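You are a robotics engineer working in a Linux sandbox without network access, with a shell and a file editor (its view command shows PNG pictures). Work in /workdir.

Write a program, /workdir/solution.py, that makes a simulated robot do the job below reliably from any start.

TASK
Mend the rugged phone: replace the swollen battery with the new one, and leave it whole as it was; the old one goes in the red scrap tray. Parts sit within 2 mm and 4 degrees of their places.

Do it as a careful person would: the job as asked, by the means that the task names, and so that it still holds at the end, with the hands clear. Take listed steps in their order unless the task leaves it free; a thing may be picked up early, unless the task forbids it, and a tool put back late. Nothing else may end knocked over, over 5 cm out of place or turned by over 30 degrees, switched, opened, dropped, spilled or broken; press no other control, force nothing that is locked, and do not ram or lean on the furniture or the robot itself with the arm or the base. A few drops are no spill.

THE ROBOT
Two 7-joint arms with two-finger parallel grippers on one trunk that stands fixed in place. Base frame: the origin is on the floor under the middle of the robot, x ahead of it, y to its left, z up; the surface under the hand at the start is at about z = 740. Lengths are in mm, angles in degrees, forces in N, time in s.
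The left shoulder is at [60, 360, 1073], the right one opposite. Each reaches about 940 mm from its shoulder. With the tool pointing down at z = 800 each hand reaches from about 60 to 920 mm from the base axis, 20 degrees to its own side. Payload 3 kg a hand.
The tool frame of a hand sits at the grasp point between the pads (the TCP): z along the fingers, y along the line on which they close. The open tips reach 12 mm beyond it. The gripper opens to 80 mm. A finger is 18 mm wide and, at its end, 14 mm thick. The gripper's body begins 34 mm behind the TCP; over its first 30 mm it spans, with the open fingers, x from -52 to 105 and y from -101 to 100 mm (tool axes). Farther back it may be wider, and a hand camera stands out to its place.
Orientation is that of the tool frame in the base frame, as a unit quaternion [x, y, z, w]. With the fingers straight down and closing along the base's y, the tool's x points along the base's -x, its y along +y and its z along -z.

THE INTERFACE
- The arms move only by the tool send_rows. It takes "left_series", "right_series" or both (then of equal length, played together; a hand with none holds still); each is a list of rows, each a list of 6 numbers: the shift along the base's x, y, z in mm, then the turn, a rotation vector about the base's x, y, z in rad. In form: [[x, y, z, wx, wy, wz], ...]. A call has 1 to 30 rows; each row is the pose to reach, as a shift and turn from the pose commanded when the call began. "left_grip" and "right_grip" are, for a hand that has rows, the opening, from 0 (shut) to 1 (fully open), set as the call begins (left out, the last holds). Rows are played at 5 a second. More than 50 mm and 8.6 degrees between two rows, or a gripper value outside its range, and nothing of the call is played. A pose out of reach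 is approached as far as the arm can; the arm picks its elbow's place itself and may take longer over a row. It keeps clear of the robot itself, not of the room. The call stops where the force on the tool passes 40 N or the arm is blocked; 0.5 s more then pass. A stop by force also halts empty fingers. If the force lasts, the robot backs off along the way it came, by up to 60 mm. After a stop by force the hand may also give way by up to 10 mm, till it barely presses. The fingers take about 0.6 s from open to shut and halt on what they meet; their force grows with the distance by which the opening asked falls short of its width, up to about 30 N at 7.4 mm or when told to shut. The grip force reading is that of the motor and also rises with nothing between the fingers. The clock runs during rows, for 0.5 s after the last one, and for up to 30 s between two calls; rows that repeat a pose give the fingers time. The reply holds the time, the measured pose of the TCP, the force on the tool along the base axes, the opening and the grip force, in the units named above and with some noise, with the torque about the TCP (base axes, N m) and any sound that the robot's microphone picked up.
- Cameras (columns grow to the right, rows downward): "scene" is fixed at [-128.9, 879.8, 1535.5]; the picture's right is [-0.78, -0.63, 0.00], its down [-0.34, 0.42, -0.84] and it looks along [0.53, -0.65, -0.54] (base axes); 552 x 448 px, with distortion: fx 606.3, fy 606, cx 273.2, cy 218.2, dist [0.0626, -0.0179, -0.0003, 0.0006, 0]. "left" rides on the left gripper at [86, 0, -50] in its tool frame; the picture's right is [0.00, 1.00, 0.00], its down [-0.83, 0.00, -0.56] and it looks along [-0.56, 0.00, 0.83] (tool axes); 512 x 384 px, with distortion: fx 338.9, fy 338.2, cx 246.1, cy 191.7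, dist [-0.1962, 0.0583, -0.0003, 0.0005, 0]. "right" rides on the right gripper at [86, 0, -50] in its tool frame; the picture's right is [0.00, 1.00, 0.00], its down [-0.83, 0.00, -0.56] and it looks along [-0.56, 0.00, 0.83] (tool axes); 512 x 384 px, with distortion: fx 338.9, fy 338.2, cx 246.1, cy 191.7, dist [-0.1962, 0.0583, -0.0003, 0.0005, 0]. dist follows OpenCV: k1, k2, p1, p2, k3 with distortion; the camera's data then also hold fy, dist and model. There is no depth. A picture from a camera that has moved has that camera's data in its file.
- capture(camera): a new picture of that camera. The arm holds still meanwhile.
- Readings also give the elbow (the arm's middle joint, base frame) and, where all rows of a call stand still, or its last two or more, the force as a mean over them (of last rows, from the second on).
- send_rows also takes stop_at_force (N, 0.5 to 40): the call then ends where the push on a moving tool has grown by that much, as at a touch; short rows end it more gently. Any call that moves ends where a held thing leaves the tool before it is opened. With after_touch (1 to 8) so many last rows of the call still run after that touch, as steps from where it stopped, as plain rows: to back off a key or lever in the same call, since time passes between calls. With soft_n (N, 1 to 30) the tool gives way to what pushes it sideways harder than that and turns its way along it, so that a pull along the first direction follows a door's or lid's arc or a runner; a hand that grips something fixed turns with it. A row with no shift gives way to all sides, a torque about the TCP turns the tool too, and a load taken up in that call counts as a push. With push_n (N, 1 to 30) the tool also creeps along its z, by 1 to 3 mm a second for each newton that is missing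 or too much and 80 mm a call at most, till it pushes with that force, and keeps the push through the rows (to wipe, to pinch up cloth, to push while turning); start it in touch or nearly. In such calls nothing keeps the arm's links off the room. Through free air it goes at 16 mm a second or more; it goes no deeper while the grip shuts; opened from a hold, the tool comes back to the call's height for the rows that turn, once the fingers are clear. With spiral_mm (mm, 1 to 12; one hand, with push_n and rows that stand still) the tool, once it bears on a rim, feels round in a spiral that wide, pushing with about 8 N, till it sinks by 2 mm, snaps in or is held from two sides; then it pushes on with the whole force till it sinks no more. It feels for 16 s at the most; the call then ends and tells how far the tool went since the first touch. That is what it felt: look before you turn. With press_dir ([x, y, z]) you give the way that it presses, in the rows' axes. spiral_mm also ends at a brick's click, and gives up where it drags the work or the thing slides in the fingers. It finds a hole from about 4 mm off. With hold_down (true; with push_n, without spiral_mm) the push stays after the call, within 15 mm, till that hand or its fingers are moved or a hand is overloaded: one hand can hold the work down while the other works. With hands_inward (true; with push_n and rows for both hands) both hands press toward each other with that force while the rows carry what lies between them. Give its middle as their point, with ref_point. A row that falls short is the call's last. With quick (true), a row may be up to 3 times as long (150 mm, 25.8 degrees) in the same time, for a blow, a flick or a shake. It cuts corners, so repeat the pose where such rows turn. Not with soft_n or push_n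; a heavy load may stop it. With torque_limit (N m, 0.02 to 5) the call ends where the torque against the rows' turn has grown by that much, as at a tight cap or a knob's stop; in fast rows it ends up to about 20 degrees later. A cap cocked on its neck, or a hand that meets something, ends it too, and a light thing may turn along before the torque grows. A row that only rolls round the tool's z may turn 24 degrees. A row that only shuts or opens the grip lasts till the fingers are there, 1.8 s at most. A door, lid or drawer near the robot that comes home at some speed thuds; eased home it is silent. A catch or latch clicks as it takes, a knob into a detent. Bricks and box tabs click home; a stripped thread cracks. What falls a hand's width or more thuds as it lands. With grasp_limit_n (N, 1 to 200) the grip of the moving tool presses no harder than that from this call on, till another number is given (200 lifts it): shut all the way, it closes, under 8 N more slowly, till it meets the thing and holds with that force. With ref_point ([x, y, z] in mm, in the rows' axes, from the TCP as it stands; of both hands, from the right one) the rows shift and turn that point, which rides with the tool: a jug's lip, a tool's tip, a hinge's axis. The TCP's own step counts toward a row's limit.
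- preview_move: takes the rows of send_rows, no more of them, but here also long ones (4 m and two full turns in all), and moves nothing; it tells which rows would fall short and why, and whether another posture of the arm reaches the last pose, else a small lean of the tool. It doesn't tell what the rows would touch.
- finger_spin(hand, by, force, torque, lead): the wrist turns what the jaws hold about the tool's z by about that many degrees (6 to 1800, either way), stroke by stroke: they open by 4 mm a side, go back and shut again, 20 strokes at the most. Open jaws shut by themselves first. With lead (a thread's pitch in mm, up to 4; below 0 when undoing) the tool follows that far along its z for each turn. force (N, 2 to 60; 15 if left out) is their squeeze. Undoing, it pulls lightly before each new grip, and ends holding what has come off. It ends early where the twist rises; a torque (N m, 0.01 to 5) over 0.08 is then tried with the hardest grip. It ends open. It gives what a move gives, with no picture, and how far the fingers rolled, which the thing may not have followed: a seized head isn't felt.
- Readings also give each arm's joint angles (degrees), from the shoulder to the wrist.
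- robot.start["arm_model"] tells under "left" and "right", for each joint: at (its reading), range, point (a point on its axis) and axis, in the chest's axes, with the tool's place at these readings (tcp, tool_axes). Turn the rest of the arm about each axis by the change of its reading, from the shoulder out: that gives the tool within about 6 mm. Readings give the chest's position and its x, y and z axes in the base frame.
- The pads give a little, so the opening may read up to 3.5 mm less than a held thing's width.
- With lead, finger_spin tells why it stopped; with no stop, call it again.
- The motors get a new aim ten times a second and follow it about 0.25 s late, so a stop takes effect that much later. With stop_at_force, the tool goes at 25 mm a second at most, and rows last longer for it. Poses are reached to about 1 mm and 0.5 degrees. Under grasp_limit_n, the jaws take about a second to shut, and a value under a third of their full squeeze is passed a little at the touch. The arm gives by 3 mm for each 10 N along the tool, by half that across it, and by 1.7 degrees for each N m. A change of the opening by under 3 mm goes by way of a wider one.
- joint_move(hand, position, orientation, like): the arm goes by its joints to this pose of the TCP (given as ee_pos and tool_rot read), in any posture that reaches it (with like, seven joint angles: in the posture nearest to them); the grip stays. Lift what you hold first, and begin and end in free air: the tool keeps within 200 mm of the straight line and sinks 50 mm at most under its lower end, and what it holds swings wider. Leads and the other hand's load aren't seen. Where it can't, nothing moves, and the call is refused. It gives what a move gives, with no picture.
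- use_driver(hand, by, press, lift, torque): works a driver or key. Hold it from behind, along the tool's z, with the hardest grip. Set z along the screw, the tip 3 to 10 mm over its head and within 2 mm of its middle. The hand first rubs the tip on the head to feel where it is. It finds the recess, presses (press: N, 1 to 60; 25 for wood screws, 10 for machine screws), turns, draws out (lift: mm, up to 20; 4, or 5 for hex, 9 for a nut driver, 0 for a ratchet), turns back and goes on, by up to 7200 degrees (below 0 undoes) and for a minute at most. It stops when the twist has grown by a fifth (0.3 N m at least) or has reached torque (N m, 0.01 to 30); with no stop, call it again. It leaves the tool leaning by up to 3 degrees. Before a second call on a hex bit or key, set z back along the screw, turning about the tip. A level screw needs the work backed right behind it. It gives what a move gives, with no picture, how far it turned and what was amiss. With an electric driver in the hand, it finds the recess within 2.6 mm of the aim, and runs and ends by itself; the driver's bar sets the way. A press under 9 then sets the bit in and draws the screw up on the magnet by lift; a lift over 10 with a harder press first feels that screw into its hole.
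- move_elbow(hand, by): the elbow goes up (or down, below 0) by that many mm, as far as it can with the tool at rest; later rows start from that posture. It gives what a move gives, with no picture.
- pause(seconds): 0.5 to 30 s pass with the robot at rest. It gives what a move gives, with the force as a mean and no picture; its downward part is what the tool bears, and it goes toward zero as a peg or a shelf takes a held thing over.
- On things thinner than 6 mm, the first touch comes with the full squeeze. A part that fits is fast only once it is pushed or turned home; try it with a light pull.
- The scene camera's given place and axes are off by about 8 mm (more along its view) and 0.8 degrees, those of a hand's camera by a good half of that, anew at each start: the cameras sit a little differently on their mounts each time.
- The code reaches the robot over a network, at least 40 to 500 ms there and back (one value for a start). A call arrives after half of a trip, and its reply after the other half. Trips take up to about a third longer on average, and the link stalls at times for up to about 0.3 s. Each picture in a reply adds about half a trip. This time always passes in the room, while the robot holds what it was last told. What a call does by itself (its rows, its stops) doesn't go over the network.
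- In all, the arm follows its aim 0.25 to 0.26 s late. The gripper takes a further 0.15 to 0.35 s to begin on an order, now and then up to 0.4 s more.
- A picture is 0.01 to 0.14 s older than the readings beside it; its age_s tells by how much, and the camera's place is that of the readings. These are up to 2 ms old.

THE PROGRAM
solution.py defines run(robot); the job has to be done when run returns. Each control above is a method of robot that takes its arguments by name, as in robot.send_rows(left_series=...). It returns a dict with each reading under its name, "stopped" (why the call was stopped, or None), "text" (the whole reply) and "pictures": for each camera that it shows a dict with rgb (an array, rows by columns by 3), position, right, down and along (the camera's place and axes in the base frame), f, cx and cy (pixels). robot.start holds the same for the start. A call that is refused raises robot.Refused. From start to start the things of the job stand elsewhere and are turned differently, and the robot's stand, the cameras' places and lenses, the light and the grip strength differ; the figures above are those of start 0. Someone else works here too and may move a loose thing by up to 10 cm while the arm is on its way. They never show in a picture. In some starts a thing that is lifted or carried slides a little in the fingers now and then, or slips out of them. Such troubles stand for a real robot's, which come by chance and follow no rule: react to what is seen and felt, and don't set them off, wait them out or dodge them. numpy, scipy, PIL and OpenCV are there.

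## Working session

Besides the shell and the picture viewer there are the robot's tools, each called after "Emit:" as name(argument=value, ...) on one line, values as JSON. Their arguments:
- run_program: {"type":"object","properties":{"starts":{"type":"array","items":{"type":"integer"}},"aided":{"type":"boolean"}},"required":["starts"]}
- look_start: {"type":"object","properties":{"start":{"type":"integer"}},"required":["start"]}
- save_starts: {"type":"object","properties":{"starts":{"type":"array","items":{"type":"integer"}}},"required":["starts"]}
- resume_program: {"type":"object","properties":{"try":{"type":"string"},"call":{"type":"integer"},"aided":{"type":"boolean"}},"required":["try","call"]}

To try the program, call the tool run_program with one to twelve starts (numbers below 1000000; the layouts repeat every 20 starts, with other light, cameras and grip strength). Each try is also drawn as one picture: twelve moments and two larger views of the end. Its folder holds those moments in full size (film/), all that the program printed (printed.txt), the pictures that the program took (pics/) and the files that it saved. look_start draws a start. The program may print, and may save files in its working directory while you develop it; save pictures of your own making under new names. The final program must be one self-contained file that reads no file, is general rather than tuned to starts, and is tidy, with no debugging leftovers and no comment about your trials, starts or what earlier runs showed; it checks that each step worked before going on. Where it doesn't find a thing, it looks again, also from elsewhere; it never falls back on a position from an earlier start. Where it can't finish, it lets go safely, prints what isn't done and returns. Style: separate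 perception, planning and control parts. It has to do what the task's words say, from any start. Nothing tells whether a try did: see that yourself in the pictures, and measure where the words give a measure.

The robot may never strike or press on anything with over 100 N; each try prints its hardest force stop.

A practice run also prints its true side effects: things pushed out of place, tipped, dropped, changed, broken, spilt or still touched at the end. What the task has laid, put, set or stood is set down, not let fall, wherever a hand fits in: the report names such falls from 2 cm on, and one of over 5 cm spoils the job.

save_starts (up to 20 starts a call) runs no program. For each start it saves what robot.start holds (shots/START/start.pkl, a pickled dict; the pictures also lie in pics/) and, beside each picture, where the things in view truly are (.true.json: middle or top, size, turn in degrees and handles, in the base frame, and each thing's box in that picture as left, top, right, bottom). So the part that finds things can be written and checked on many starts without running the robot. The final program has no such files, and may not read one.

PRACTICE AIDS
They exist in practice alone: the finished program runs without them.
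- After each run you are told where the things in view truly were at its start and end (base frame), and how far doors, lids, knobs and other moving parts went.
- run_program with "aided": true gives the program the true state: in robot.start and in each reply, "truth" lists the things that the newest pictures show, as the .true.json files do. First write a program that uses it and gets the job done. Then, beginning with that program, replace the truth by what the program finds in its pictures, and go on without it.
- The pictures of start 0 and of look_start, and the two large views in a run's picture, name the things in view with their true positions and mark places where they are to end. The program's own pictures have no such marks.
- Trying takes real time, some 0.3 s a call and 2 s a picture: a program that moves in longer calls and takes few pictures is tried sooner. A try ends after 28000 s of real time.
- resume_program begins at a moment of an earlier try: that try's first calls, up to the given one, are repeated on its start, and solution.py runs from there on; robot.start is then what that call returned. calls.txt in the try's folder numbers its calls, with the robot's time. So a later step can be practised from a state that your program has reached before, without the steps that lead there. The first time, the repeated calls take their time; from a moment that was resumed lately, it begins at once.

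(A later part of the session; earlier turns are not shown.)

```bash
cd /workdir && wc -l src/* && cat build.sh && cat src/e_control.py
```

```text
   86 src/a_geometry.py
  151 src/b_models.py
  533 src/c_perception.py
  251 src/d_planning.py
  557 src/e_control.py
   18 src/inject.txt
   61 src/trace.txt
 1657 total
#!/bin/sh
cd /workdir; cat src/[a-e]_*.py > solution.py
if [ -n "$1" ]; then cat src/trace.txt >> solution.py; fi
if [ -n "$1" ] && [ "$1" != dev ]; then cat src/$1.txt >> solution.py; fi
python -m pyflakes solution.py 2>/dev/null | grep -v redefinition; python -c "import solution"


# ---------------------------------------------------------------- control

class Mishap(Exception):
    """A step didn't work; the hand backs off and the job is planned anew."""


class Arm:
    """One arm with its camera. All moves start from the measured pose."""

    def __init__(self, robot, side):
        self.robot, self.side, self.reading = robot, side, robot.start
        self.mount = np.zeros(6)
        self.catches = COVER.catch
        self.camera = self.pose.inverse() @ given_camera(robot.start["pictures"][side])
        self.pictures_taken = 1

    @property
    def pose(self):
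        return Pose(self.reading[f"{self.side}_ee_pos"], Rotation.from_quat(self.reading[f"{self.side}_tool_rot"]))

    @property
    def opening(self):
        return self.reading[f"{self.side}_grip_width"]

    @property
    def touched(self):
        """Whether the last call ended against something."""
        reason = self.reading["stopped"] or ""
        return bool(reason) and "left the tool" not in reason

    def listen(self, reply):
        """Counts the phone's catches that hold: each snaps as it takes and pops as it lets go."""
        for line in reply["text"].splitlines():
            if line.startswith("heard"):
                self.catches = int(np.clip(self.catches + line.count("snap") - line.count("pop"), 0, COVER.catch))

    def play(self, rows, opening=None, **options):
        rows = [[float(value) for value in row] + [0.0] * (6 - len(row)) for row in rows]
        if opening is not None:
            options[f"{self.side}_grip"] = float(np.clip(opening / 80, 0, 1))
        self.reading = self.robot.send_rows(**{f"{self.side}_series": rows}, **options)
        self.listen(self.reading)

    def stay(self, rows, opening=None, **options):
        self.play([(0, 0, 0)] * rows, opening, **options)

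    def move_by(self, shift, stride, rest=0, **options):
        count = int(np.clip(np.ceil(np.linalg.norm(shift) / stride), 1, 30 - rest))
        self.play([np.multiply(shift, min(k / count, 1)) for k in range(1, count + 1 + rest)], **options)

    def step_toward(self, goal, stride=40.0, rest=1, gain=1.0, **options):
        """One call along the straight way to the goal, the wrist turning through its middle range."""
        start = self.pose
        shift = (goal.p - start.p) * (gain, gain, 1)
        turn = heading_of(goal) - heading_of(start)
        lean = (Rotation.from_euler("z", -turn, degrees=True) * goal.r * start.r.inv()).as_rotvec()
        count = int(np.ceil(max(np.linalg.norm(shift) / stride, (abs(turn) + np.degrees(np.linalg.norm(lean))) / 8, 1)))
        shares = np.minimum(np.arange(1, count + 1 + rest) / count, 1)[:20, None]
        turns = Rotation.from_euler("z", shares * turn, degrees=True) * Rotation.from_rotvec(shares * lean)
        self.play(np.c_[shares * shift, turns.as_rotvec()], **options)

    def move_to(self, goal, stride=40.0, **options):
        """Goes to a pose in free air."""
        for _ in range(6):
            self.step_toward(goal, stride, **options)
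            if self.touched:
                raise Mishap("the hand met something on its way")
            gap = self.pose.step_to(goal)
            if np.linalg.norm(gap[:3]) < 4.5 and np.linalg.norm(gap[3:]) < 2:
                return
        raise Mishap("the arm doesn't reach the place")

    def swing_to(self, goal):
        """Goes to a pose high in free air, and takes the elbow-up posture that keeps the arm off the walls."""
        try:
            self.reading = self.robot.joint_move(hand=self.side, position=goal.p.tolist(),
                                                 orientation=goal.r.as_quat().tolist(), like=ELBOW_UP)
        except self.robot.Refused:
            self.move_to(goal)

    def rise_to(self, height, stride=15.0):
        for _ in range(2):
            if self.pose.p[2] < height - 3:
                self.move_by((0, 0, height - self.pose.p[2]), stride)

    def aim_at(self, target, distance, heading, pitch):
        """Sets the camera at this distance from a target, looking at it."""
        camera = hand_pose((0, 0, 0), heading, pitch) @ self.camera
        self.move_to(hand_pose(target - camera.apply([0, 0, distance]), heading, pitch), opening=80)

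    def look(self, holding=False):
        """A picture, and the tool's pose as it was taken. A held part's edges show before the fingers."""
        reply = self.robot.capture(camera=self.side)
        self.listen(reply)
        picture = reply["pictures"][self.side]
        self.pictures_taken += 1
        drift = self.camera.step_to(self.pose.inverse() @ given_camera(picture))
        self.camera = self.camera.nudged(drift / min(self.pictures_taken, 12))
        tool = given_camera(picture) @ self.camera.inverse()
        return View(picture, self.mount, [] if holding else finger_solids(tool, self.opening)), tool

    def weight(self):
        """The mean downward pull on the tool."""
        self.stay(10)
        return -self.reading.get(f"{self.side}_mean force", self.reading[f"{self.side}_force"])[2]


class Repair:
    """The job: one hand does the work; the other stands aside unless a part has to be turned over."""

    def __init__(self, robot):
        self.robot, self.scene = robot, Scene()
        self.worker = self.helper = self.arm = self.held = self.hold = None
        self.misfits = {part: 0 for part in MENDED}
        self.fumbled = set()

    # -- looking

    def find_board(self):
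        """Finds the repair board, and gives the work to the arm on its side."""
        arms = {side: Arm(self.robot, side) for side in HEADINGS}
        for view in itertools.chain([View(self.robot.start["pictures"]["scene"])], self.sweep(arms)):
            for board in likely_poses(view, BOARD, np.array([550, 0, TABLE_HEIGHT]), 600, 1):
                self.scene.poses[BOARD] = board
                self.worker = self.arm = arms.pop("left" if board.p[1] > 0 else "right")
                self.helper, = arms.values()
                self.stand_aside(self.helper)
                return
        raise Mishap("the repair board is nowhere to be seen")

    @staticmethod
    def sweep(arms):
        for y, (side, arm) in itertools.product((250, 150), arms.items()):
            arm.move_to(hand_pose((500, y * OUTWARD[side], 1180), 0, 20))
            yield arm.look()[0]

    def stand_aside(self, arm):
        rest = plan_rest(self.scene, arm.side)
        if np.linalg.norm(arm.pose.p - rest.p) > 70:
            arm.move_by(arm.pose.r.apply([0, 0, -60]), 20)
            arm.rise_to(self.scene.poses[BOARD].p[2] + 200, stride=30)
            arm.swing_to(rest)

    def overviews(self):
        """Pictures of the whole board: first from above its middle, then from elsewhere."""
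        board = self.scene.poses[BOARD].p + (0, 0, BOARD.size[2])
        self.arm.rise_to(board[2] + 110)
        for x, y, distance in ((0, 0, 440), (-40, 110, 330), (-40, -110, 330), (50, 0, 330)):
            self.arm.aim_at(board + (x, y, 0), distance, 0, 20)
            yield self.arm.look()[0]

    def survey(self, things):
        """Looks over the board till these things are seen. One that stays hidden keeps its last known pose."""
        for view in self.overviews():
            things = self.scene.survey(view, things)
            if not things:
                return
        for thing in things:
            if thing not in self.scene.poses:
                raise Mishap(f"the {thing.name} is nowhere to be seen")

    def calibrate_camera(self):
        """Finds the phone, and from several pictures of it how the hand's camera really sits."""
        scene, arm = self.scene, self.arm
        deck = scene.poses[BOARD].p + (0, 0, BOARD.size[2] + DECK_OVER_MAT)
        for overview in self.overviews():
            rough = best_sighting(overview, CLOSED_PHONE, likely_poses(overview, CLOSED_PHONE, deck, 250))
            if rough.quality < 0.4:
                continue
            views = []
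            for heading, pitch, distance in ((0, 22, 190), (45, 0, 170), (0, -15, 170), (-80, 0, 160), (0, 0, 165)):
                arm.aim_at(rough.pose.apply([15.6, 0, 14]), distance, heading * OUTWARD[arm.side], pitch)
                views.append(arm.look()[0])
            guesses = likely_poses(views[0], CLOSED_PHONE, rough.pose.p, 80, 1)
            near = best_sighting(views[0], CLOSED_PHONE, guesses, (20, 20, 20, 1, 1, 20))
            mount, phone = calibrate(views, CLOSED_PHONE, Pose.level(*near.pose.p[:2], deck[2], near.pose.yaw))
            if phone.quality > 0.75:
                arm.mount, scene.poses[PHONE] = mount, phone.pose
                return
        raise Mishap("the phone is nowhere to be seen")

    def take_stock(self):
        """Notes the board's exact place, its free spots, the tray, and the new battery on its rests."""
        scene = self.scene
        scene.first_overview = view = next(self.overviews())
        guesses = likely_poses(view, BOARD, np.r_[scene.poses[BOARD].p[:2], scene.mat - BOARD.size[2]], 300, 1)
        board = best_sighting(view, BOARD, guesses)
        if board.quality > 0.4:
            scene.poses[BOARD] = board.pose
        missing = scene.survey(view, [TRAY, NEW_BATTERY])
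        if missing:
            self.survey(missing)
        battery = self.inspect(NEW_BATTERY)[0]
        if battery.p[2] > scene.mat + RESTS_OVER_MAT / 2:
            scene.rests = Pose.level(*battery.p[:2], scene.mat + RESTS_OVER_MAT, battery.yaw)

    def inspect(self, thing):
        """Looks at a thing from close above until its pose is known exactly; returns it and the picture."""
        scene, arm = self.scene, self.arm
        ahead = 0 if thing is PHONE or thing in scene.inside else -5
        height = 125 if thing is TRAY else 90
        for attempt, aside in enumerate((0, 0, 35, -35, 0, 0)):
            known = scene.pose(thing)
            heading = easy_heading(arm.side, known.yaw)
            arm.rise_to(scene.mat + 80)
            arm.move_to(hand_pose(Pose.level(*known.p, heading).apply([ahead, aside, height]), heading), opening=80)
            view = arm.look()[0]
            pose = scene.examine(view, thing)
            if pose is None and attempt in (0, 3):
                if attempt > 0 and thing in scene.loose:
                    scene.decoys.append((thing, known.p))
                self.survey([PHONE if thing in scene.inside else thing])
            elif pose and np.linalg.norm(pose.p - known.p) < 20 and abs(wrapped(2 * (pose.yaw - known.yaw))) < 40:
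                return pose, view
        raise Mishap(f"the {thing.name} can't be made out")

    # -- gripping and carrying

    @property
    def held_pose(self):
        return self.arm.pose @ self.hold.inverse()

    def check_hold(self, see=True):
        """Makes sure that the part is still in the fingers, and sees how it sits there now."""
        part, arm = self.held, self.arm
        self.scene.poses[part] = self.held_pose
        self.scene.vague.add(part)
        if abs(arm.opening - span_of(part, self.hold)) > 4.5:
            self.held = None
            raise Mishap(f"the {part.name} is not in the fingers")
        if see:
            view, tool = arm.look(holding=True)
            model = UNDERSIDES[part] if part in self.scene.flipped else part
            self.hold = hold_in(view, model, tool, self.hold) or self.hold
            return view

    def pick(self, part, to_seat=False):
        scene, arm = self.scene, self.arm
        pose, hold = self.approach(part, to_seat)
        self.reach_down(part, pose @ hold)
        arm.stay(5, opening=0)
        self.held, self.hold = part, squared(pose.inverse() @ arm.pose)
        self.check_hold(see=False)
        if part.catch and np.linalg.norm(pose.p - scene.poses[PHONE].p) < 4:
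            self.loosen(part)
        if part in scene.inside:
            scene.inside.remove(part)
        self.lift()

    def approach(self, part, to_seat):
        """Brings the open fingers just over the part and looks once more; returns its pose and the planned hold.

        A neighbour may hide the part from there; it is then enough that it hasn't moved between two inspections."""
        scene, arm = self.scene, self.arm
        earlier = None
        for attempt in range(6):
            pose, view = self.inspect(part)
            hold, opening = plan_grip(scene, arm.side, part, pose, to_seat)
            awkward = part in self.fumbled or cramped(scene, part, pose, hold, opening)
            if awkward and attempt < 3 and part in scene.loose and self.shove(part):
                continue
            arm.move_to(pose @ hold @ Pose((0, 0, -part.depth - 12 - 0.3 * pose.tilt)), opening=opening)
            confirmed = scene.confirm(view, arm.look()[0], part)
            if confirmed or earlier and np.abs(earlier.step_to(pose)).max() < 3:
                return confirmed or pose, hold
            earlier = pose
        raise Mishap(f"the {part.name} doesn't stay in its place")

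    def shove(self, part):
        """Pushes a part to where the fingers have room beside it; returns whether there was a way to."""
        arm, push = self.arm, plan_shove(self.scene, self.arm.side, part)
        self.fumbled.discard(part)
        if push is None:
            return False
        start, end = push
        arm.move_to(start.shifted(z=60), opening=0)
        for goal in (start.shifted(z=4), start, end):
            arm.step_toward(goal, stride=5, rest=0, stop_at_force=4)
            if arm.touched:
                break
        arm.move_by(3 * unit(start.p - end.p), 3)
        return True

    def reach_down(self, part, grip):
        """Feels the fingers down to just the planned depth."""
        arm = self.arm
        for short in (3, 0, 0):
            arm.step_toward(grip @ Pose((0, 0, -short)), stride=4, rest=0, gain=0.7, stop_at_force=4)
            lacking = -grip.step_to(arm.pose)[2]
            if arm.touched and lacking > part.depth - 4:
                self.fumbled.add(part)
                raise Mishap(f"the fingers met something beside the {part.name}")
            if abs(lacking) < 1:
                return

    def loosen(self, part):
        """Frees a snapped-on part by a slight twist while lifting, and makes sure that the phone stays down."""
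        arm = self.arm
        seated = arm.pose
        for angle in np.radians([1.3, -1.9, 2.4, -2.9, 3.3]):
            arm.play([(0, 0, up, 0, 0, share * angle)
                      for up, share in [(0.4, 0.5), (0.9, 1), (1.5, 1), (2.3, 0.5)] + [(3, 0)] * 3])
            arm.move_by((0, 0, max(0.5, seated.p[2] + 3.5 - arm.pose.p[2])), 2, rest=1)
            self.check_hold(see=False)
            if arm.catches < part.catch:
                break
            arm.step_toward(seated, stride=1.5, rest=0, stop_at_force=2)
        arm.move_by((0, 0, seated.p[2] + 6 - arm.pose.p[2]), 2)
        if arm.weight() > 1.1 and arm.weight() > 1.1:
            arm.step_toward(seated, stride=1.5, rest=0, stop_at_force=2)
            self.release()
            raise Mishap(f"the phone comes up with the {part.name}")
        arm.catches = min(arm.catches, part.catch - 1)

    def lift(self):
        """Raises the part till its lowest corner clears all on the mat, however it slides in the fingers."""
        for attempt in range(4):
            lacking = self.scene.poses[PHONE].p[2] + CARRY_OVER_DECK - lowest(self.held, self.held_pose)
            if attempt > 0 and lacking < 3:
                return
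            self.arm.move_by((0, 0, max(lacking, 3)), 8, rest=1)
            self.check_hold()

    def carry(self, place):
        """Brings the part over a place, feeling for anything in its way; returns a picture from there."""
        height = self.scene.poses[PHONE].p[2] + CARRY_OVER_DECK
        goal = place.shifted(z=height - lowest(self.held, place)) @ self.hold
        for _ in range(6):
            self.arm.step_toward(goal, stride=12, stop_at_force=4)
            touched = self.arm.touched
            self.check_hold(see=False)
            if touched:
                self.lift()
                goal = goal.shifted(z=max(4.0, self.arm.pose.p[2] - goal.p[2]))
            elif np.abs(self.arm.pose.step_to(goal)).max() < 4.5:
                return self.check_hold()
        raise Mishap(f"the way of the {self.held.name} is blocked")

    def lower(self, level):
        """Lowers the part till it rests on something, at that level or higher."""
        for _ in range(3):
            self.arm.move_by((0, 0, min(level - lowest(self.held, self.held_pose), 0) - 5), 4, stop_at_force=2)
            touched = self.arm.touched
            self.check_hold(see=False)
            if touched:
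                return

    def release(self):
        """Opens while easing off, so that the fingertips don't sink onto what is beneath, and draws back."""
        arm = self.arm
        arm.move_by((0, 0, 1), 0.5, rest=2, opening=plan_release(self.scene, self.held, self.held_pose, self.hold))
        self.held = None
        arm.move_by(arm.pose.r.apply([0, 0, -25]), 12)

    # -- the steps

    def lay_aside(self):
        part, scene = self.held, self.scene
        place = plan_parking(scene, self.arm.side, part, self.hold)
        if place is None:
            raise Mishap(f"there is no room for the {part.name}")
        self.carry(place)
        self.lower(scene.mat)
        self.release()
        scene.poses[part] = Pose.level(*scene.poses[part].p[:2], scene.mat, scene.poses[part].yaw)
        self.back_to_work()
        self.inspect(part)

    def back_to_work(self):
        self.stand_aside(self.helper)
        self.arm = self.worker

    def park(self, part):
        self.pick(part)
        self.lay_aside()

    def turn_over(self):
        """Passes an upside-down part to the other hand, which takes it from the far side and lays it down."""
        part, scene, giver, taker = self.held, self.scene, self.worker, self.helper
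        offer, wide = plan_offering(scene, giver.side), part.size[1] + 18
        taker.move_to(offer @ plan_taking(part, self.hold) @ Pose((0, 0, -130)), opening=wide)
        giver.rise_to(offer.p[2] - 60, stride=30)
        giver.move_to(offer)
        self.check_hold()
        grip = giver.pose @ plan_taking(part, self.hold)
        taker.move_to(grip @ Pose((0, 0, -30)))
        for _ in range(2):
            taker.step_toward(grip, stride=5, rest=0, gain=0.7, stop_at_force=5)
        if grip.step_to(taker.pose)[2] < -4:
            raise Mishap(f"the other hand doesn't get round the {part.name}")
        taker.stay(5, opening=0)
        upright = self.held_pose @ Pose((0, 0, part.size[2])) @ UPSIDE_DOWN
        self.arm, self.hold = taker, squared(upright.inverse() @ taker.pose)
        scene.flipped.discard(part)
        giver.stay(4, opening=wide)
        self.stand_aside(giver)
        self.check_hold(see=False)
        taker.move_to(hand_pose(offer.p - (0, 0, 70), 0))
        self.lay_aside()

    def scrap(self, part):
        scene = self.scene
        self.inspect(TRAY)
        self.pick(part)
        if not is_plain(self.hold):
            self.lay_aside()
            return
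        for _ in range(3):
            known, place = scene.poses[TRAY], plan_scrapping(scene, self.arm.side, self.hold)
            view = self.carry(place)
            view.hide([self.held_pose.apply(corners_of(part))] + finger_solids(self.arm.pose, self.arm.opening))
            tray = best_sighting(view, TRAY, [known] + likely_poses(view, TRAY, known.p, 150, 1))
            if tray.quality < 0.4:
                break
            scene.poses[TRAY] = tray.pose
            if np.linalg.norm(tray.pose.p - known.p) < 4 and abs(wrapped(2 * (tray.pose.yaw - known.yaw))) < 10:
                self.lower(place.p[2])
                self.release()
                self.inspect(part)
                return
        raise Mishap("the scrap tray is not where it was")

    def fit(self, part):
        """Seats a part and checks it. If its hold doesn't allow that, it is laid down to be picked up better."""
        scene, arm = self.scene, self.arm
        self.inspect(PHONE)
        self.pick(part, to_seat=True)
        if part in scene.flipped and is_plain(self.hold):
            self.turn_over()
            return
        seat = plan_seating(scene, part, self.hold)
        if seat is not None:
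            self.carry(seat)
            seat = plan_seating(scene, part, self.hold)
        if seat is None:
            self.lay_aside()
            return
        self.insert(seat)
        self.press_home()
        self.release()
        scene.poses[part] = seat
        if arm.catches >= part.catch:
            scene.inside.append(part)
            if sits_home(part, *self.inspect(PHONE)):
                return
            scene.inside.pop()
        self.misfits[part] += 1
        if scene.inside and (self.misfits[part] % 2 == 0 or arm.catches < scene.inside[-1].catch):
            scene.poses[scene.inside.pop()] = scene.poses[PHONE]
        raise Mishap(f"the {part.name} didn't go home")

    def insert(self, seat):
        """Lowers the part into its seat; where it lands on a rim, it feels round for the way in."""
        arm = self.arm
        short_of_head = -1.5 if self.held is COVER else 0
        for _ in range(3):
            arm.move_to(seat @ Pose((short_of_head, 0, 11)) @ self.hold, stride=4)
            self.check_hold()
            for height in (7, 5.5):
                arm.step_toward(seat @ Pose((0, 0, height)) @ self.hold, stride=1.5, gain=0.7, stop_at_force=3)
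                if arm.touched:
                    break
            arm.move_by((0, 0, -max(self.height_over(seat), 0) - 4), 1.5, stop_at_force=2)
            self.check_hold(see=self.height_over(seat) > 2)
            if self.height_over(seat) > 2:
                arm.stay(6, push_n=8, spiral_mm=3)
                self.check_hold()
            if self.height_over(seat) < 2.2:
                return
            arm.move_by((0, 0, 6), 3)
        self.lift()
        raise Mishap(f"the {self.held.name} doesn't find its seat")

    def height_over(self, seat):
        return self.held_pose.p[2] - seat.p[2]

    def press_home(self):
        """Pushes steadily, giving way to the sides, till the catch has taken and the part is right down."""
        part, arm = self.held, self.arm
        for force in (16, 24) if part.catch else (5,):
            arm.stay(9, push_n=force, soft_n=1)
            if arm.catches >= part.catch:
                break
        arm.stay(4, push_n=2, soft_n=1)
        self.check_hold(see=False)

    # -- the whole job

    def put_down_safely(self):
        """Lays down what a hand holds, on a free spot or else where it is, and takes the hands clear."""
        if self.arm is self.worker:
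            self.back_to_work()
        if self.held is not None:
            try:
                self.lift()
                self.lay_aside()
            except Mishap:
                if self.held is not None:
                    self.lower(self.scene.mat - BOARD.size[2])
                    self.release()
        self.back_to_work()
        self.stand_aside(self.worker)

    def verify(self):
        """A last look at the tray and the phone; what is amiss goes back on the list."""
        self.inspect(OLD_BATTERY)
        self.inspect(TRAY)
        self.inspect(PHONE)
        if self.arm.catches < COVER.catch:
            self.scene.poses[self.scene.inside.pop()] = self.scene.poses[PHONE]

    def work(self):
        scene = self.scene
        self.find_board()
        self.calibrate_camera()
        self.take_stock()
        actions = {"check": self.inspect, "park": self.park, "scrap": self.scrap, "fit": self.fit}
        mishaps, in_doubt = 0, False
        for _ in range(80):
            try:
                if in_doubt:
                    self.put_down_safely()
                    scene.decoys.clear()
                    self.survey([TRAY] + scene.loose)
                    in_doubt = False
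                if next_step(scene) is None:
                    self.verify()
                step = next_step(scene)
                if step is None:
                    return
                actions[step[0]](step[1])
            except (Mishap, self.robot.Refused) as mishap:
                print(f"Trying again: {mishap}.")
                mishaps, in_doubt = mishaps + 1, True
                if mishaps > 14:
                    break
        raise Mishap("too much went wrong")

    def undone(self):
        inside = self.scene.inside
        return (["put the swollen battery in the scrap tray"] * (not scrapped(self.scene))
                + [f"fit the {part.name}" for count, part in enumerate(MENDED, 1) if inside[:count] != MENDED[:count]])


def run(robot):
    repair = Repair(robot)
    try:
        repair.work()
        print("The phone is mended and closed; the swollen battery lies in the scrap tray.")
    except (Mishap, robot.Refused) as mishap:
        print(f"Stopped: {mishap}. Still to do: {'; '.join(repair.undone()) or 'a last check'}.")
    finally:
        if repair.arm is not None:
            with contextlib.suppress(Mishap, robot.Refused):
                repair.put_down_safely()
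```

```bash
cd /workdir && cat src/d_planning.py
```

```text
# ---------------------------------------------------------------- planning
# A hold is the tool's pose in the frame of the part that it grips.

DOWN = Rotation.from_quat([0, 1, 0, 0])
CARRY_OVER_DECK = 23.0
HEADINGS = {"left": (-165, 52), "right": (-52, 165)}
OUTWARD = {"left": 1, "right": -1}
SHOULDER_Y = 360.0
ELBOW_UP = [0, 0, 0, 120, 0, 60, 0]


def hand_pose(position, heading, pitch=0.0, roll=0.0):
    return Pose(position, Rotation.from_euler("xyz", [roll, pitch, heading], degrees=True) * DOWN)


def heading_of(tool):
    return Pose(rotation=tool.r * DOWN.inv()).yaw


def lean_of(tool):
    return 180 - tool.tilt


def within_wrist(side, heading):
    low, high = HEADINGS[side]
    return low <= wrapped(heading) <= high


def easy_heading(side, yaw):
    """The heading along a line of this yaw that the wrist reaches best."""
    return min((wrapped(yaw + flip) for flip in (0, 180) if within_wrist(side, yaw + flip)), key=abs)


def plain_hold(part):
    """Fingers straight down on the middle of the part's long sides."""
    return Pose((0, 0, part.size[2] - part.depth + FINGERTIP), DOWN)


def by_the_ends(hold):
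    return abs(hold.r.apply([0, 1, 0])[0]) > 0.7


def is_plain(hold):
    return not by_the_ends(hold) and lean_of(hold) < 8


def span_of(part, hold):
    """The part's width between the fingers."""
    return part.size[0] if by_the_ends(hold) else part.size[1]


def squared(hold):
    """The hold after the pads have shut: they centre the part and turn its sides flat to themselves."""
    across = hold.r.apply([0, 1, 0])
    axis = np.round(across)
    return Pose(hold.p - axis * (hold.p @ axis), Rotation.align_vectors([axis], [across])[0] * hold.r)


def hand_points(span, gap):
    """Points under the gripper's body and in the room that the fingers take while they open by `gap`."""
    fingers = [(x, side * (span / 2 + share * (gap / 2 + 14 + 0.72 * max(0, up - 10))), FINGERTIP - up)
               for x in (-9, 0, 9) for side in (-1, 1) for share in np.linspace(0, 1, 8)
               for up in (0, 6, 12, 18, 25, 33, 42)]
    palm = [(x, y, -34) for x in np.linspace(-52, 105, 6) for y in np.linspace(-101, 101, 7)]
    return np.array(fingers + palm)


def hand_clearance(scene, part, pose, hold, gap):
    points = (pose @ hold).apply(hand_points(span_of(part, hold), gap))
    return clearance(points, scene.obstacles(part) + scene.ground())


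def footprint(thing, pose, margin=0.0):
    blocks = blocks_of(thing)
    low, high = blocks[:, [0, 2]].min(0), blocks[:, [1, 3]].max(0)
    centre = pose.apply(np.r_[(low + high) / 2, 0])
    return tuple(map(float, centre[:2])), tuple(map(float, high - low + 2 * margin)), pose.yaw


def overlap(one, other):
    return cv2.rotatedRectangleIntersection(one, other)[0] != cv2.INTERSECT_NONE


def scrapped(scene):
    """Whether the old battery lies on the tray's floor, within its walls."""
    if OLD_BATTERY in scene.inside:
        return False
    corners = (scene.poses[TRAY].inverse() @ scene.poses[OLD_BATTERY]).apply(corners_of(OLD_BATTERY))
    return np.all(abs(corners[:, :2]) < np.divide(TRAY.size[:2], 2)) and corners[:, 2].min() < TRAY_FLOOR + 4


def astray(scene, part):
    """Whether a loose part lies on or against something else."""
    pose = scene.poses[part]
    under = [PHONE, TRAY] + [other for other in scene.loose if scene.poses[other].p[2] < pose.p[2] - 1]
    return pose.tilt > 8 or any(overlap(footprint(part, pose, -3), footprint(other, scene.poses[other]))
                                for other in under)


def next_step(scene):
    """What to do next and with which part, or None when all is done."""
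    count = len(scene.inside)
    opening_up = scene.inside != MENDED[:count]
    due = MENDED[count] if scrapped(scene) and not opening_up and count < len(MENDED) else None
    if TRAY in scene.vague:
        return "check", TRAY
    for part in sorted(scene.loose, key=lambda part: -scene.poses[part].p[2]):
        if part in scene.vague:
            return "check", part
        if part is OLD_BATTERY and not scrapped(scene):
            return "scrap", part
        if part not in (OLD_BATTERY, due) and astray(scene, part):
            return "park", part
    if opening_up:
        return "scrap" if scene.inside[-1] is OLD_BATTERY else "park", scene.inside[-1]
    return ("fit", due) if due else None


def possible_grips(side, part, pose):
    """Holds, each with its awkwardness and the fingers' gap. The hand may follow a part's lean wholly or in part."""
    length, width, height = part.size
    straightening = (pose.r.inv() * Pose.level(0, 0, 0, pose.yaw).r).as_rotvec()
    for turn, upright in itertools.product((0, 180, 90, -90), np.linspace(0, 1, 1 + int(pose.tilt / 4))):
        span, run = (length, width) if turn % 180 else (width, length)
        along, across = Pose.level(0, 0, 0, turn).apply(np.eye(3)[:2])
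        hand = Rotation.from_rotvec(upright * straightening) * hand_pose((0, 0, 0), turn).r
        skew = np.arccos(np.clip(hand.apply([0, 1, 0]) @ across, -1, 1))
        tool = pose @ Pose(rotation=hand)
        if skew > np.radians(24) or not within_wrist(side, heading_of(tool)):
            continue
        base = (6 * bool(turn % 180) + 2 * (turn == 180 and not part.symmetric) + 0.005 * abs(heading_of(tool))
                + 0.05 * lean_of(tool) + 0.2 * np.degrees(skew) + 0.4 * max(0.0, np.degrees(skew) - 12))
        for shift, bite, gap in itertools.product((0, -3, 3, -8, 8, -14, 14, -24, 24), (part.depth, 8, 6, 4), (14, 9, 5)):
            if span + gap < 79 and abs(shift) <= run / 2 - 8 and bite <= part.depth:
                past_middle = (bite - height / 2) * np.cos(skew) + span / 2 * np.sin(skew)
                hold = Pose(shift * along + (0, 0, height / 2) + hand.apply([0, 0, past_middle - FINGERTIP]), hand)
                yield base + 0.15 * abs(shift) + 0.8 * (part.depth - bite) + 0.2 * (14 - gap), hold, gap


def plan_grip(scene, side, part, pose, to_seat=False):
    """The hold and opening that keep the hand clearest of all else, here and, if so asked, at the part's seat."""
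    least, best = np.inf, None
    for cost, hold, gap in sorted(possible_grips(side, part, pose), key=lambda grip: grip[0]):
        if cost >= least:
            break
        cost += 6 * max(0.0, 1.8 - hand_clearance(scene, part, pose, hold, gap))
        if to_seat and cost < least:
            seat = plan_seating(scene, part, hold, room=1.3)
            cost += 8 * (seat is None)
        if cost < least:
            least, best = cost, (hold, span_of(part, hold) + gap)
    return best


def cramped(scene, part, pose, hold, opening):
    return hand_clearance(scene, part, pose, hold, opening - span_of(part, hold)) < 0.6


def plan_shove(scene, side, part):
    """Where shut fingers start and end a push that brings a part to where it can be gripped, or None."""
    pose, others = scene.poses[part], scene.obstacles(part)
    corners, fingers = pose.apply(corners_of(part)), hand_points(0, 0)
    touching = min(clearance(pose.apply(underside_of(part)), others), 0)
    for distance, turn in itertools.product((15, 30, 45, 60, 80), (180, 0, 90, -90)):
        way = Pose.level(*corners.mean(0)[:2], corners[:, 2].min(), pose.yaw + turn)
        shifts = way.r.apply(np.outer(np.linspace(0, distance, 9), [1, 0, 0]))
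        swept = np.vstack(pose.apply(underside_of(part)) + shifts[:, None])
        moved = pose.shifted(*shifts[-1])
        if not scene.on_board(moved.p, -35) or clearance(swept, others) < touching - 1.5:
            continue
        rear = way.inverse().apply(corners)[:, 0].min()
        for height, aside in itertools.product((3, 6), (0, -7, 7, -14, 14)):
            start, end = (hand_pose(way.apply([rear - 9 + run, aside, height + FINGERTIP]), easy_heading(side, way.yaw))
                          for run in (-5, distance))
            if clearance(np.vstack(start.apply(fingers) + shifts[:, None]), others + scene.ground()) > 1.5:
                if not cramped(scene, part, moved, *plan_grip(scene, side, part, moved)):
                    return start, end
                break
    return None


def plan_release(scene, part, pose, hold):
    """The opening that frees the part and leaves the fingers clear of its neighbours."""
    gap = max((8, 6, 4), key=lambda gap: round(min(hand_clearance(scene, part, pose, hold, gap), 1.0), 1))
    return span_of(part, hold) + gap


def plan_seating(scene, part, hold, room=0.0):
    """The part's pose in the phone if this hold can put it there, else None."""
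    phone = scene.poses[PHONE]
    for seat in [phone] + [phone @ HALF_TURN] * part.symmetric:
        if (part not in scene.flipped and is_plain(hold) and abs(hold.p[0]) < 7 + 0.11 * part.size[0] - room
                and abs(wrapped(heading_of(seat @ hold) - phone.yaw)) < 20
                and hand_clearance(scene, part, seat, hold, 4) > room):
            return seat
    return None


def plan_parking(scene, side, part, hold):
    """A pose on the bare mat: near the phone, in line with it, off the batteries' ways, with room for the fingers.

    A part that sits askew in the fingers is set down on one edge, so that the hand needn't lean far."""
    phone, others = scene.poses[PHONE], scene.obstacles(part)
    taken = [footprint(thing, scene.poses[thing]) for thing in (PHONE, TRAY, *scene.loose) if thing is not part]
    ways = [footprint(NEW_BATTERY, Pose.level(*(phone.p + share * (scene.poses[end].p - phone.p)), phone.yaw))
            for end in (TRAY, NEW_BATTERY) if end is not part for share in (0.4, 0.7)]
    tipping = unit(np.cross(hold.r.apply([0, 0, -1]), [0, 0, 1])) * max(0.0, lean_of(hold) - 8)
    resting = Pose(rotation=Rotation.from_rotvec(tipping, degrees=True))
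    resting = resting.shifted(z=-lowest(part, resting))
    fingers = np.vstack([grip.apply(hand_points(span_of(part, grip), 10))
                         for grip in (resting @ hold, plain_hold(part))])
    offsets = sorted(itertools.product(range(-110, 111, 10), range(-180, 181, 10)),
                     key=lambda d: abs(d[1]) + 0.5 * d[0] - 0.1 * OUTWARD[side] * d[1])
    turns = sorted(range(-180, 180, 15), key=lambda t: min(abs(t), 181 - abs(t)) if part.symmetric else abs(t))
    turns = [turn for turn in turns if within_wrist(side, phone.yaw + turn + heading_of(resting @ hold))]
    for (margin, kept_free), turn, offset in itertools.product(((10, ways), (10, []), (4, [])), turns[:4], offsets):
        pose = Pose.level(*(phone.p[:2] + offset), scene.mat, phone.yaw + turn)
        room = footprint(part, pose, margin)
        if (not any(overlap(room, other) for other in taken + kept_free)
                and scene.bare_mat(pose.apply(underside_of(part, 5)))
                and clearance(pose.apply(fingers), others) > 0.6 * margin):
            return pose @ resting
    return None


def plan_scrapping(scene, side, hold):
    """The old battery's pose in the middle of the tray, the fingers closing along the tray's longer side."""
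    tray = scene.poses[TRAY]
    yaw = easy_heading(side, tray.yaw) - heading_of(hold)
    middle = Pose.level(*tray.p[:2], tray.p[2] + TRAY_FLOOR, yaw)
    return middle @ Pose(-0.5 * hold.p * (1, 1, 0))


def plan_offering(scene, side):
    """Where a hand holds a part out, level and toward the other hand."""
    x, y, _ = scene.poses[BOARD].p
    return hand_pose((x - 30, y, scene.mat + 185), 0, roll=-90 * OUTWARD[side])


def plan_taking(part, hold):
    """The second hand's pose in the frame of the first: facing it, its fingers beside the first pair."""
    middle, _, far_face = hold.inverse().p
    return Pose((np.copysign(23, middle), 0, far_face - part.size[2] + FINGERTIP), UPSIDE_DOWN.r)


def plan_rest(scene, side):
    """Where a hand waits, out of the other's way."""
    outward = max(SHOULDER_Y, 430 + scene.poses[BOARD].p[1] * OUTWARD[side])
    return hand_pose((550, outward * OUTWARD[side], 1130), 0)
```

```bash
cd /workdir && cat src/a_geometry.py src/b_models.py
```

```text
"""Replaces the rugged phone's swollen battery.

One hand lifts off the back cover and the seal lid and lays them on the mat, puts the swollen battery in the
scrap tray, seats the new battery, and snaps lid and cover on again. Poses come from fitting the things' known
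edges to the hand camera's pictures; the catches are followed by their sounds. After any mishap the hand looks
over the board and the next step is planned from what it sees.
"""
import contextlib
import itertools
from dataclasses import dataclass, replace

import cv2
import numpy as np
from scipy.spatial.transform import Rotation


# ---------------------------------------------------------------- geometry

class Pose:
    """A rigid placement: position in mm and a rotation."""

    def __init__(self, position=(0, 0, 0), rotation=None):
        self.p = np.array(position, float)
        self.r = Rotation.identity() if rotation is None else rotation

    @staticmethod
    def level(x, y, z, yaw=0.0):
        return Pose((x, y, z), Rotation.from_euler("z", yaw, degrees=True))

    def __matmul__(self, other):
        return Pose(self.apply(other.p), self.r * other.r)

    def apply(self, points):
        return np.asarray(points, float) @ self.r.as_matrix().T + self.p

    def inverse(self):
        back = self.r.inv()
        return Pose(-back.apply(self.p), back)

    def shifted(self, x=0.0, y=0.0, z=0.0):
        """Moved along the base axes."""
        return Pose(self.p + (x, y, z), self.r)

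    def nudged(self, step):
        """Moved by [x, y, z, rx, ry, rz] (mm, degrees) in its own axes."""
        return self @ Pose(step[:3], Rotation.from_rotvec(np.radians(step[3:])))

    def step_to(self, other):
        """The nudge that leads from this pose to the other."""
        change = self.inverse() @ other
        return np.r_[change.p, np.degrees(change.r.as_rotvec())]

    @property
    def yaw(self):
        ahead = self.r.apply([1, 0, 0])
        return float(np.degrees(np.arctan2(ahead[1], ahead[0])))

    @property
    def tilt(self):
        return float(np.degrees(np.arccos(np.clip(self.r.as_matrix()[2, 2], -1, 1))))


HALF_TURN = Pose.level(0, 0, 0, 180)
UPSIDE_DOWN = Pose(rotation=Rotation.from_euler("x", 180, degrees=True))


def wrapped(angle):
    return (angle + 180) % 360 - 180


def unit(vectors):
    return vectors / np.maximum(np.linalg.norm(vectors, axis=-1, keepdims=True), 1e-9)


def ramp(values, low, high):
    return np.clip((values - low) / (high - low), 0, 1)


def clearance(points, solids):
    """The least distance from points to solids, each a pose and its blocks; below 0 where a point is inside."""
    least = np.inf
    for pose, blocks in solids:
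        local, blocks = pose.inverse().apply(points)[:, None], np.asarray(blocks, float)
        beyond = np.maximum(blocks[:, 0::2] - local, local - blocks[:, 1::2])
        least = min(least, (np.linalg.norm(np.maximum(beyond, 0), axis=2) + np.minimum(beyond.max(2), 0)).min())
    return least


# ---------------------------------------------------------------- what the things look like
# A thing's frame lies in the middle of its underside, x along its length. The phone's frame is the
# seat on its deck where battery, lid and cover belong, x toward its camera head.

TOP, FOOT, LIGHT, DARK = range(4)
CHAMFER = 0.5


def outline(x0, x1, y0, y1, radii=(0, 0), spacing=2.0, sides="nsew", margin=0.6):
    """Points and inward normals round a rectangle; radii round its -x and +x corners."""
    points, inward = [], []

    def line(a, b, normal):
        length = np.hypot(b[0] - a[0], b[1] - a[1])
        count = max(1, int(length / spacing))
        for share in (margin + (np.arange(count) + 0.5) / count * (length - 2 * margin)) / length:
            points.append(np.add(a, share * np.subtract(b, a)))
            inward.append(normal)

    near, far = radii
    if "w" in sides:
        line((x0, y0 + near), (x0, y1 - near), (1, 0))
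    if "e" in sides:
        line((x1, y0 + far), (x1, y1 - far), (-1, 0))
    if "s" in sides:
        line((x0 + near, y0), (x1 - far, y0), (0, 1))
    if "n" in sides:
        line((x0 + near, y1), (x1 - far, y1), (0, -1))
    for end, x, radius, sign in (("w", x0, near, -1), ("e", x1, far, 1)):
        if end in sides and radius > 4:
            for (y, side), angle in itertools.product(((y0, -1), (y1, 1)), np.radians([11, 34, 56, 79])):
                out = np.array([sign * np.cos(angle), side * np.sin(angle)])
                points.append((x - sign * radius, y - side * radius) + radius * out)
                inward.append(-out)
    return np.array(points, float), np.array(inward, float)


def oval(x, y, radii):
    radii = np.broadcast_to(radii, 2)
    angles = np.linspace(0, 2 * np.pi, int(2 * radii.sum()), endpoint=False)
    out = np.c_[np.cos(angles), np.sin(angles)]
    return (x, y) + radii * out, -unit(out / radii)


def edges(kind, z, curve):
    """Rows of [x, y, z, inward x, inward y, kind]: a body's top or foot rim, or a light or dark mark."""
    points, inward = curve
    return np.c_[points, np.full(len(points), z), inward, np.full(len(points), kind)]


def body(height, curve):
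    return np.vstack([edges(TOP, height, curve), edges(FOOT, 0, curve)])


def patches(kind, z, boxes, **how):
    return np.vstack([edges(kind, z, outline(*box, margin=0.2, **how)) for box in boxes])


RIBS = patches(DARK, 14, [(x - 1.2, x + 1.2, -18.2, 18.2) for x in -35.25 + 5.53 * np.arange(8)], spacing=6)
HEAD_MARKS = np.vstack([
    edges(LIGHT, 14, oval(70.6, -16.4, 3.6)), edges(DARK, 14, oval(69.8, 0, 5.95)),
    patches(DARK, 14, [(x - 0.85, x + 0.85, 12, 21.8) for x in 62.75 + 3.4 * np.arange(5)], spacing=3, sides="we")])
LETTERS = np.vstack([
    patches(DARK, 12, [(-18.9, -16.7, 9.4, 10.5), (-21, -16.7, 0, 1.05), (-13, -8.6, 6.6, 7.75)],
            spacing=1, sides="ns"),
    patches(DARK, 12, [(-22.35, -21.35, -1.8, -0.2), (-22.35, -21.35, 5.2, 8), (-17.4, -16.45, 5.2, 8),
                       (-13.1, -12.15, -3.6, -0.8), (-8.25, -7.25, -3.6, -0.8), (-8.25, -7.25, 8.1, 10.6)],
            spacing=1.2, sides="we")])
CELL = np.vstack([edges(TOP, 9, outline(-29.2, 22.2, -18, 18, (2, 0))),
                  edges(FOOT, 0, outline(-29.2, 22.2, -18, 18, (2, 0), sides="wns")),
                  patches(LIGHT, 9, [(23.9, 29.9, y - 1.8, y + 1.8) for y in (-5, 0, 5)], spacing=1.8, sides="wns"),
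                  patches(LIGHT, 9, [(-25.6, -17.85, -13.85, 13.85)])])
CELL_BACK = np.vstack([CELL[CELL[:, 5] <= FOOT], patches(DARK, 9, [(22.2, 29, -18, 18)], sides="nse")])


@dataclass(eq=False)
class Thing:
    """`depth`: how far the fingers best reach down its sides. `catch`: catches that hold once it is snapped on."""
    name: str
    paint: str
    size: tuple
    edges: np.ndarray
    symmetric: bool = False
    depth: float = 0.0
    catch: int = 0


COVER = Thing("back cover", "olive", (103, 58, 14), np.vstack([body(14, outline(-51.5, 51.5, -29, 29, (9, 0))), RIBS]),
              depth=10.5, catch=2)
LID = Thing("seal lid", "orange", (68, 46, 12),
            np.vstack([body(12, outline(-34.1, 34.1, -23, 23, (3, 3))), LETTERS, LETTERS * (-1, -1, 1, -1, -1, 1)]),
            symmetric=True, depth=9.5, catch=1)
NEW_BATTERY = Thing("new battery", "green", (58, 36, 9), CELL, depth=6.5)
OLD_BATTERY = Thing("swollen battery", "pale", (58, 36, 9),
                    np.vstack([CELL, edges(DARK, 9, oval(-4.6, -2.6, (8.8, 12.8)))]), depth=6.5)
TRAY = Thing("scrap tray", "red", (84, 100, 22), edges(TOP, 21.5, outline(-42, 42, -50, 50, (8.5, 8.5), 3)),
             symmetric=True)
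BOARD = Thing("repair board", "blue", (280, 400, 9), edges(TOP, 9, outline(-140, 140, -200, 200, (8, 8), 10)),
              symmetric=True)
PHONE = Thing("phone", "olive", (136, 58, 14),
              np.vstack([body(14, outline(52.4, 83.6, -29, 29, (0, 9))), HEAD_MARKS,
                         edges(DARK, 0, outline(-38, 45, -28.6, 28.6, sides="ns"))]))
CLOSED_PHONE = Thing("closed phone", "olive", (136, 58, 14),
                     np.vstack([body(14, outline(-51.5, 83.6, -29, 29, (9, 9))), RIBS, HEAD_MARKS]))

PARTS = (COVER, LID, OLD_BATTERY, NEW_BATTERY)
MENDED = [NEW_BATTERY, LID, COVER]
UNDERSIDES = {
    COVER: replace(COVER, edges=body(14, outline(-51.5, 51.5, -29, 29, (9, 0)))),
    LID: replace(LID, edges=np.vstack([edges(TOP, 12, outline(-34.1, 34.1, -23, 23, (3, 3))),
                                       edges(FOOT, 0.7, outline(-34.1, 34.1, -23, 23, (3, 3))),
                                       edges(DARK, 12, outline(-32.2, 32.2, -21.2, 21.2, (2, 2), spacing=3))])),
    OLD_BATTERY: replace(OLD_BATTERY, edges=CELL_BACK), NEW_BATTERY: replace(NEW_BATTERY, edges=CELL_BACK)}

# Solid blocks as (x0, x1, y0, y1, z0, z1): the phone in its holder, the tray, the new battery's rests,
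# and the board on the table.
PHONE_BLOCKS = [(-63, 94, -40, 40, -15, -11), (-62, -40, -36, 36, -11, -3), (71, 93, -36, 36, -11, -3),
                (-52.4, 83.6, -29, 29, -11, 0), (52.4, 83.6, -29, 29, 0, 14),
                (-31.5, -12.5, -20.6, 20.6, 0, 4), (14.3, 32, -20.6, 20.6, 0, 4)]
TRAY_BLOCKS = [(-42, 42, -50, 50, 0, 4), (-42, -39, -50, 50, 0, 22), (39, 42, -50, 50, 0, 22),
               (-42, 42, -50, -47, 0, 22), (-42, 42, 47, 50, 0, 22)]
RESTS_BLOCKS = [(-24, 24, -16, 16, -8, 0)]
GROUND_BLOCKS = [(-140, 140, -200, 200, -50, 0), (-900, 900, -900, 900, -50, -9)]
TABLE_HEIGHT = 740.0
DECK_OVER_MAT = 15.0
RESTS_OVER_MAT = 8.0
TRAY_FLOOR = 4.0
FINGERTIP = 12.2


def blocks_of(thing):
    length, width, height = thing.size
    own = [(-length / 2, length / 2, -width / 2, width / 2, 0, height)]
    return np.array({PHONE: PHONE_BLOCKS, TRAY: TRAY_BLOCKS}.get(thing, own), float)


def underside_of(part, margin=0.0):
    """A grid of points over a part's underside."""
    x, y = np.divide(part.size[:2], 2) + margin
    return np.array(list(itertools.product(np.linspace(-x, x, 16), np.linspace(-y, y, 12), [0])))


def corners_of(part):
    length, width, height = part.size
    return np.array(list(itertools.product((-length / 2, length / 2), (-width / 2, width / 2), (0, height))))


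def lowest(part, pose):
    return pose.apply(underside_of(part))[:, 2].min()
```

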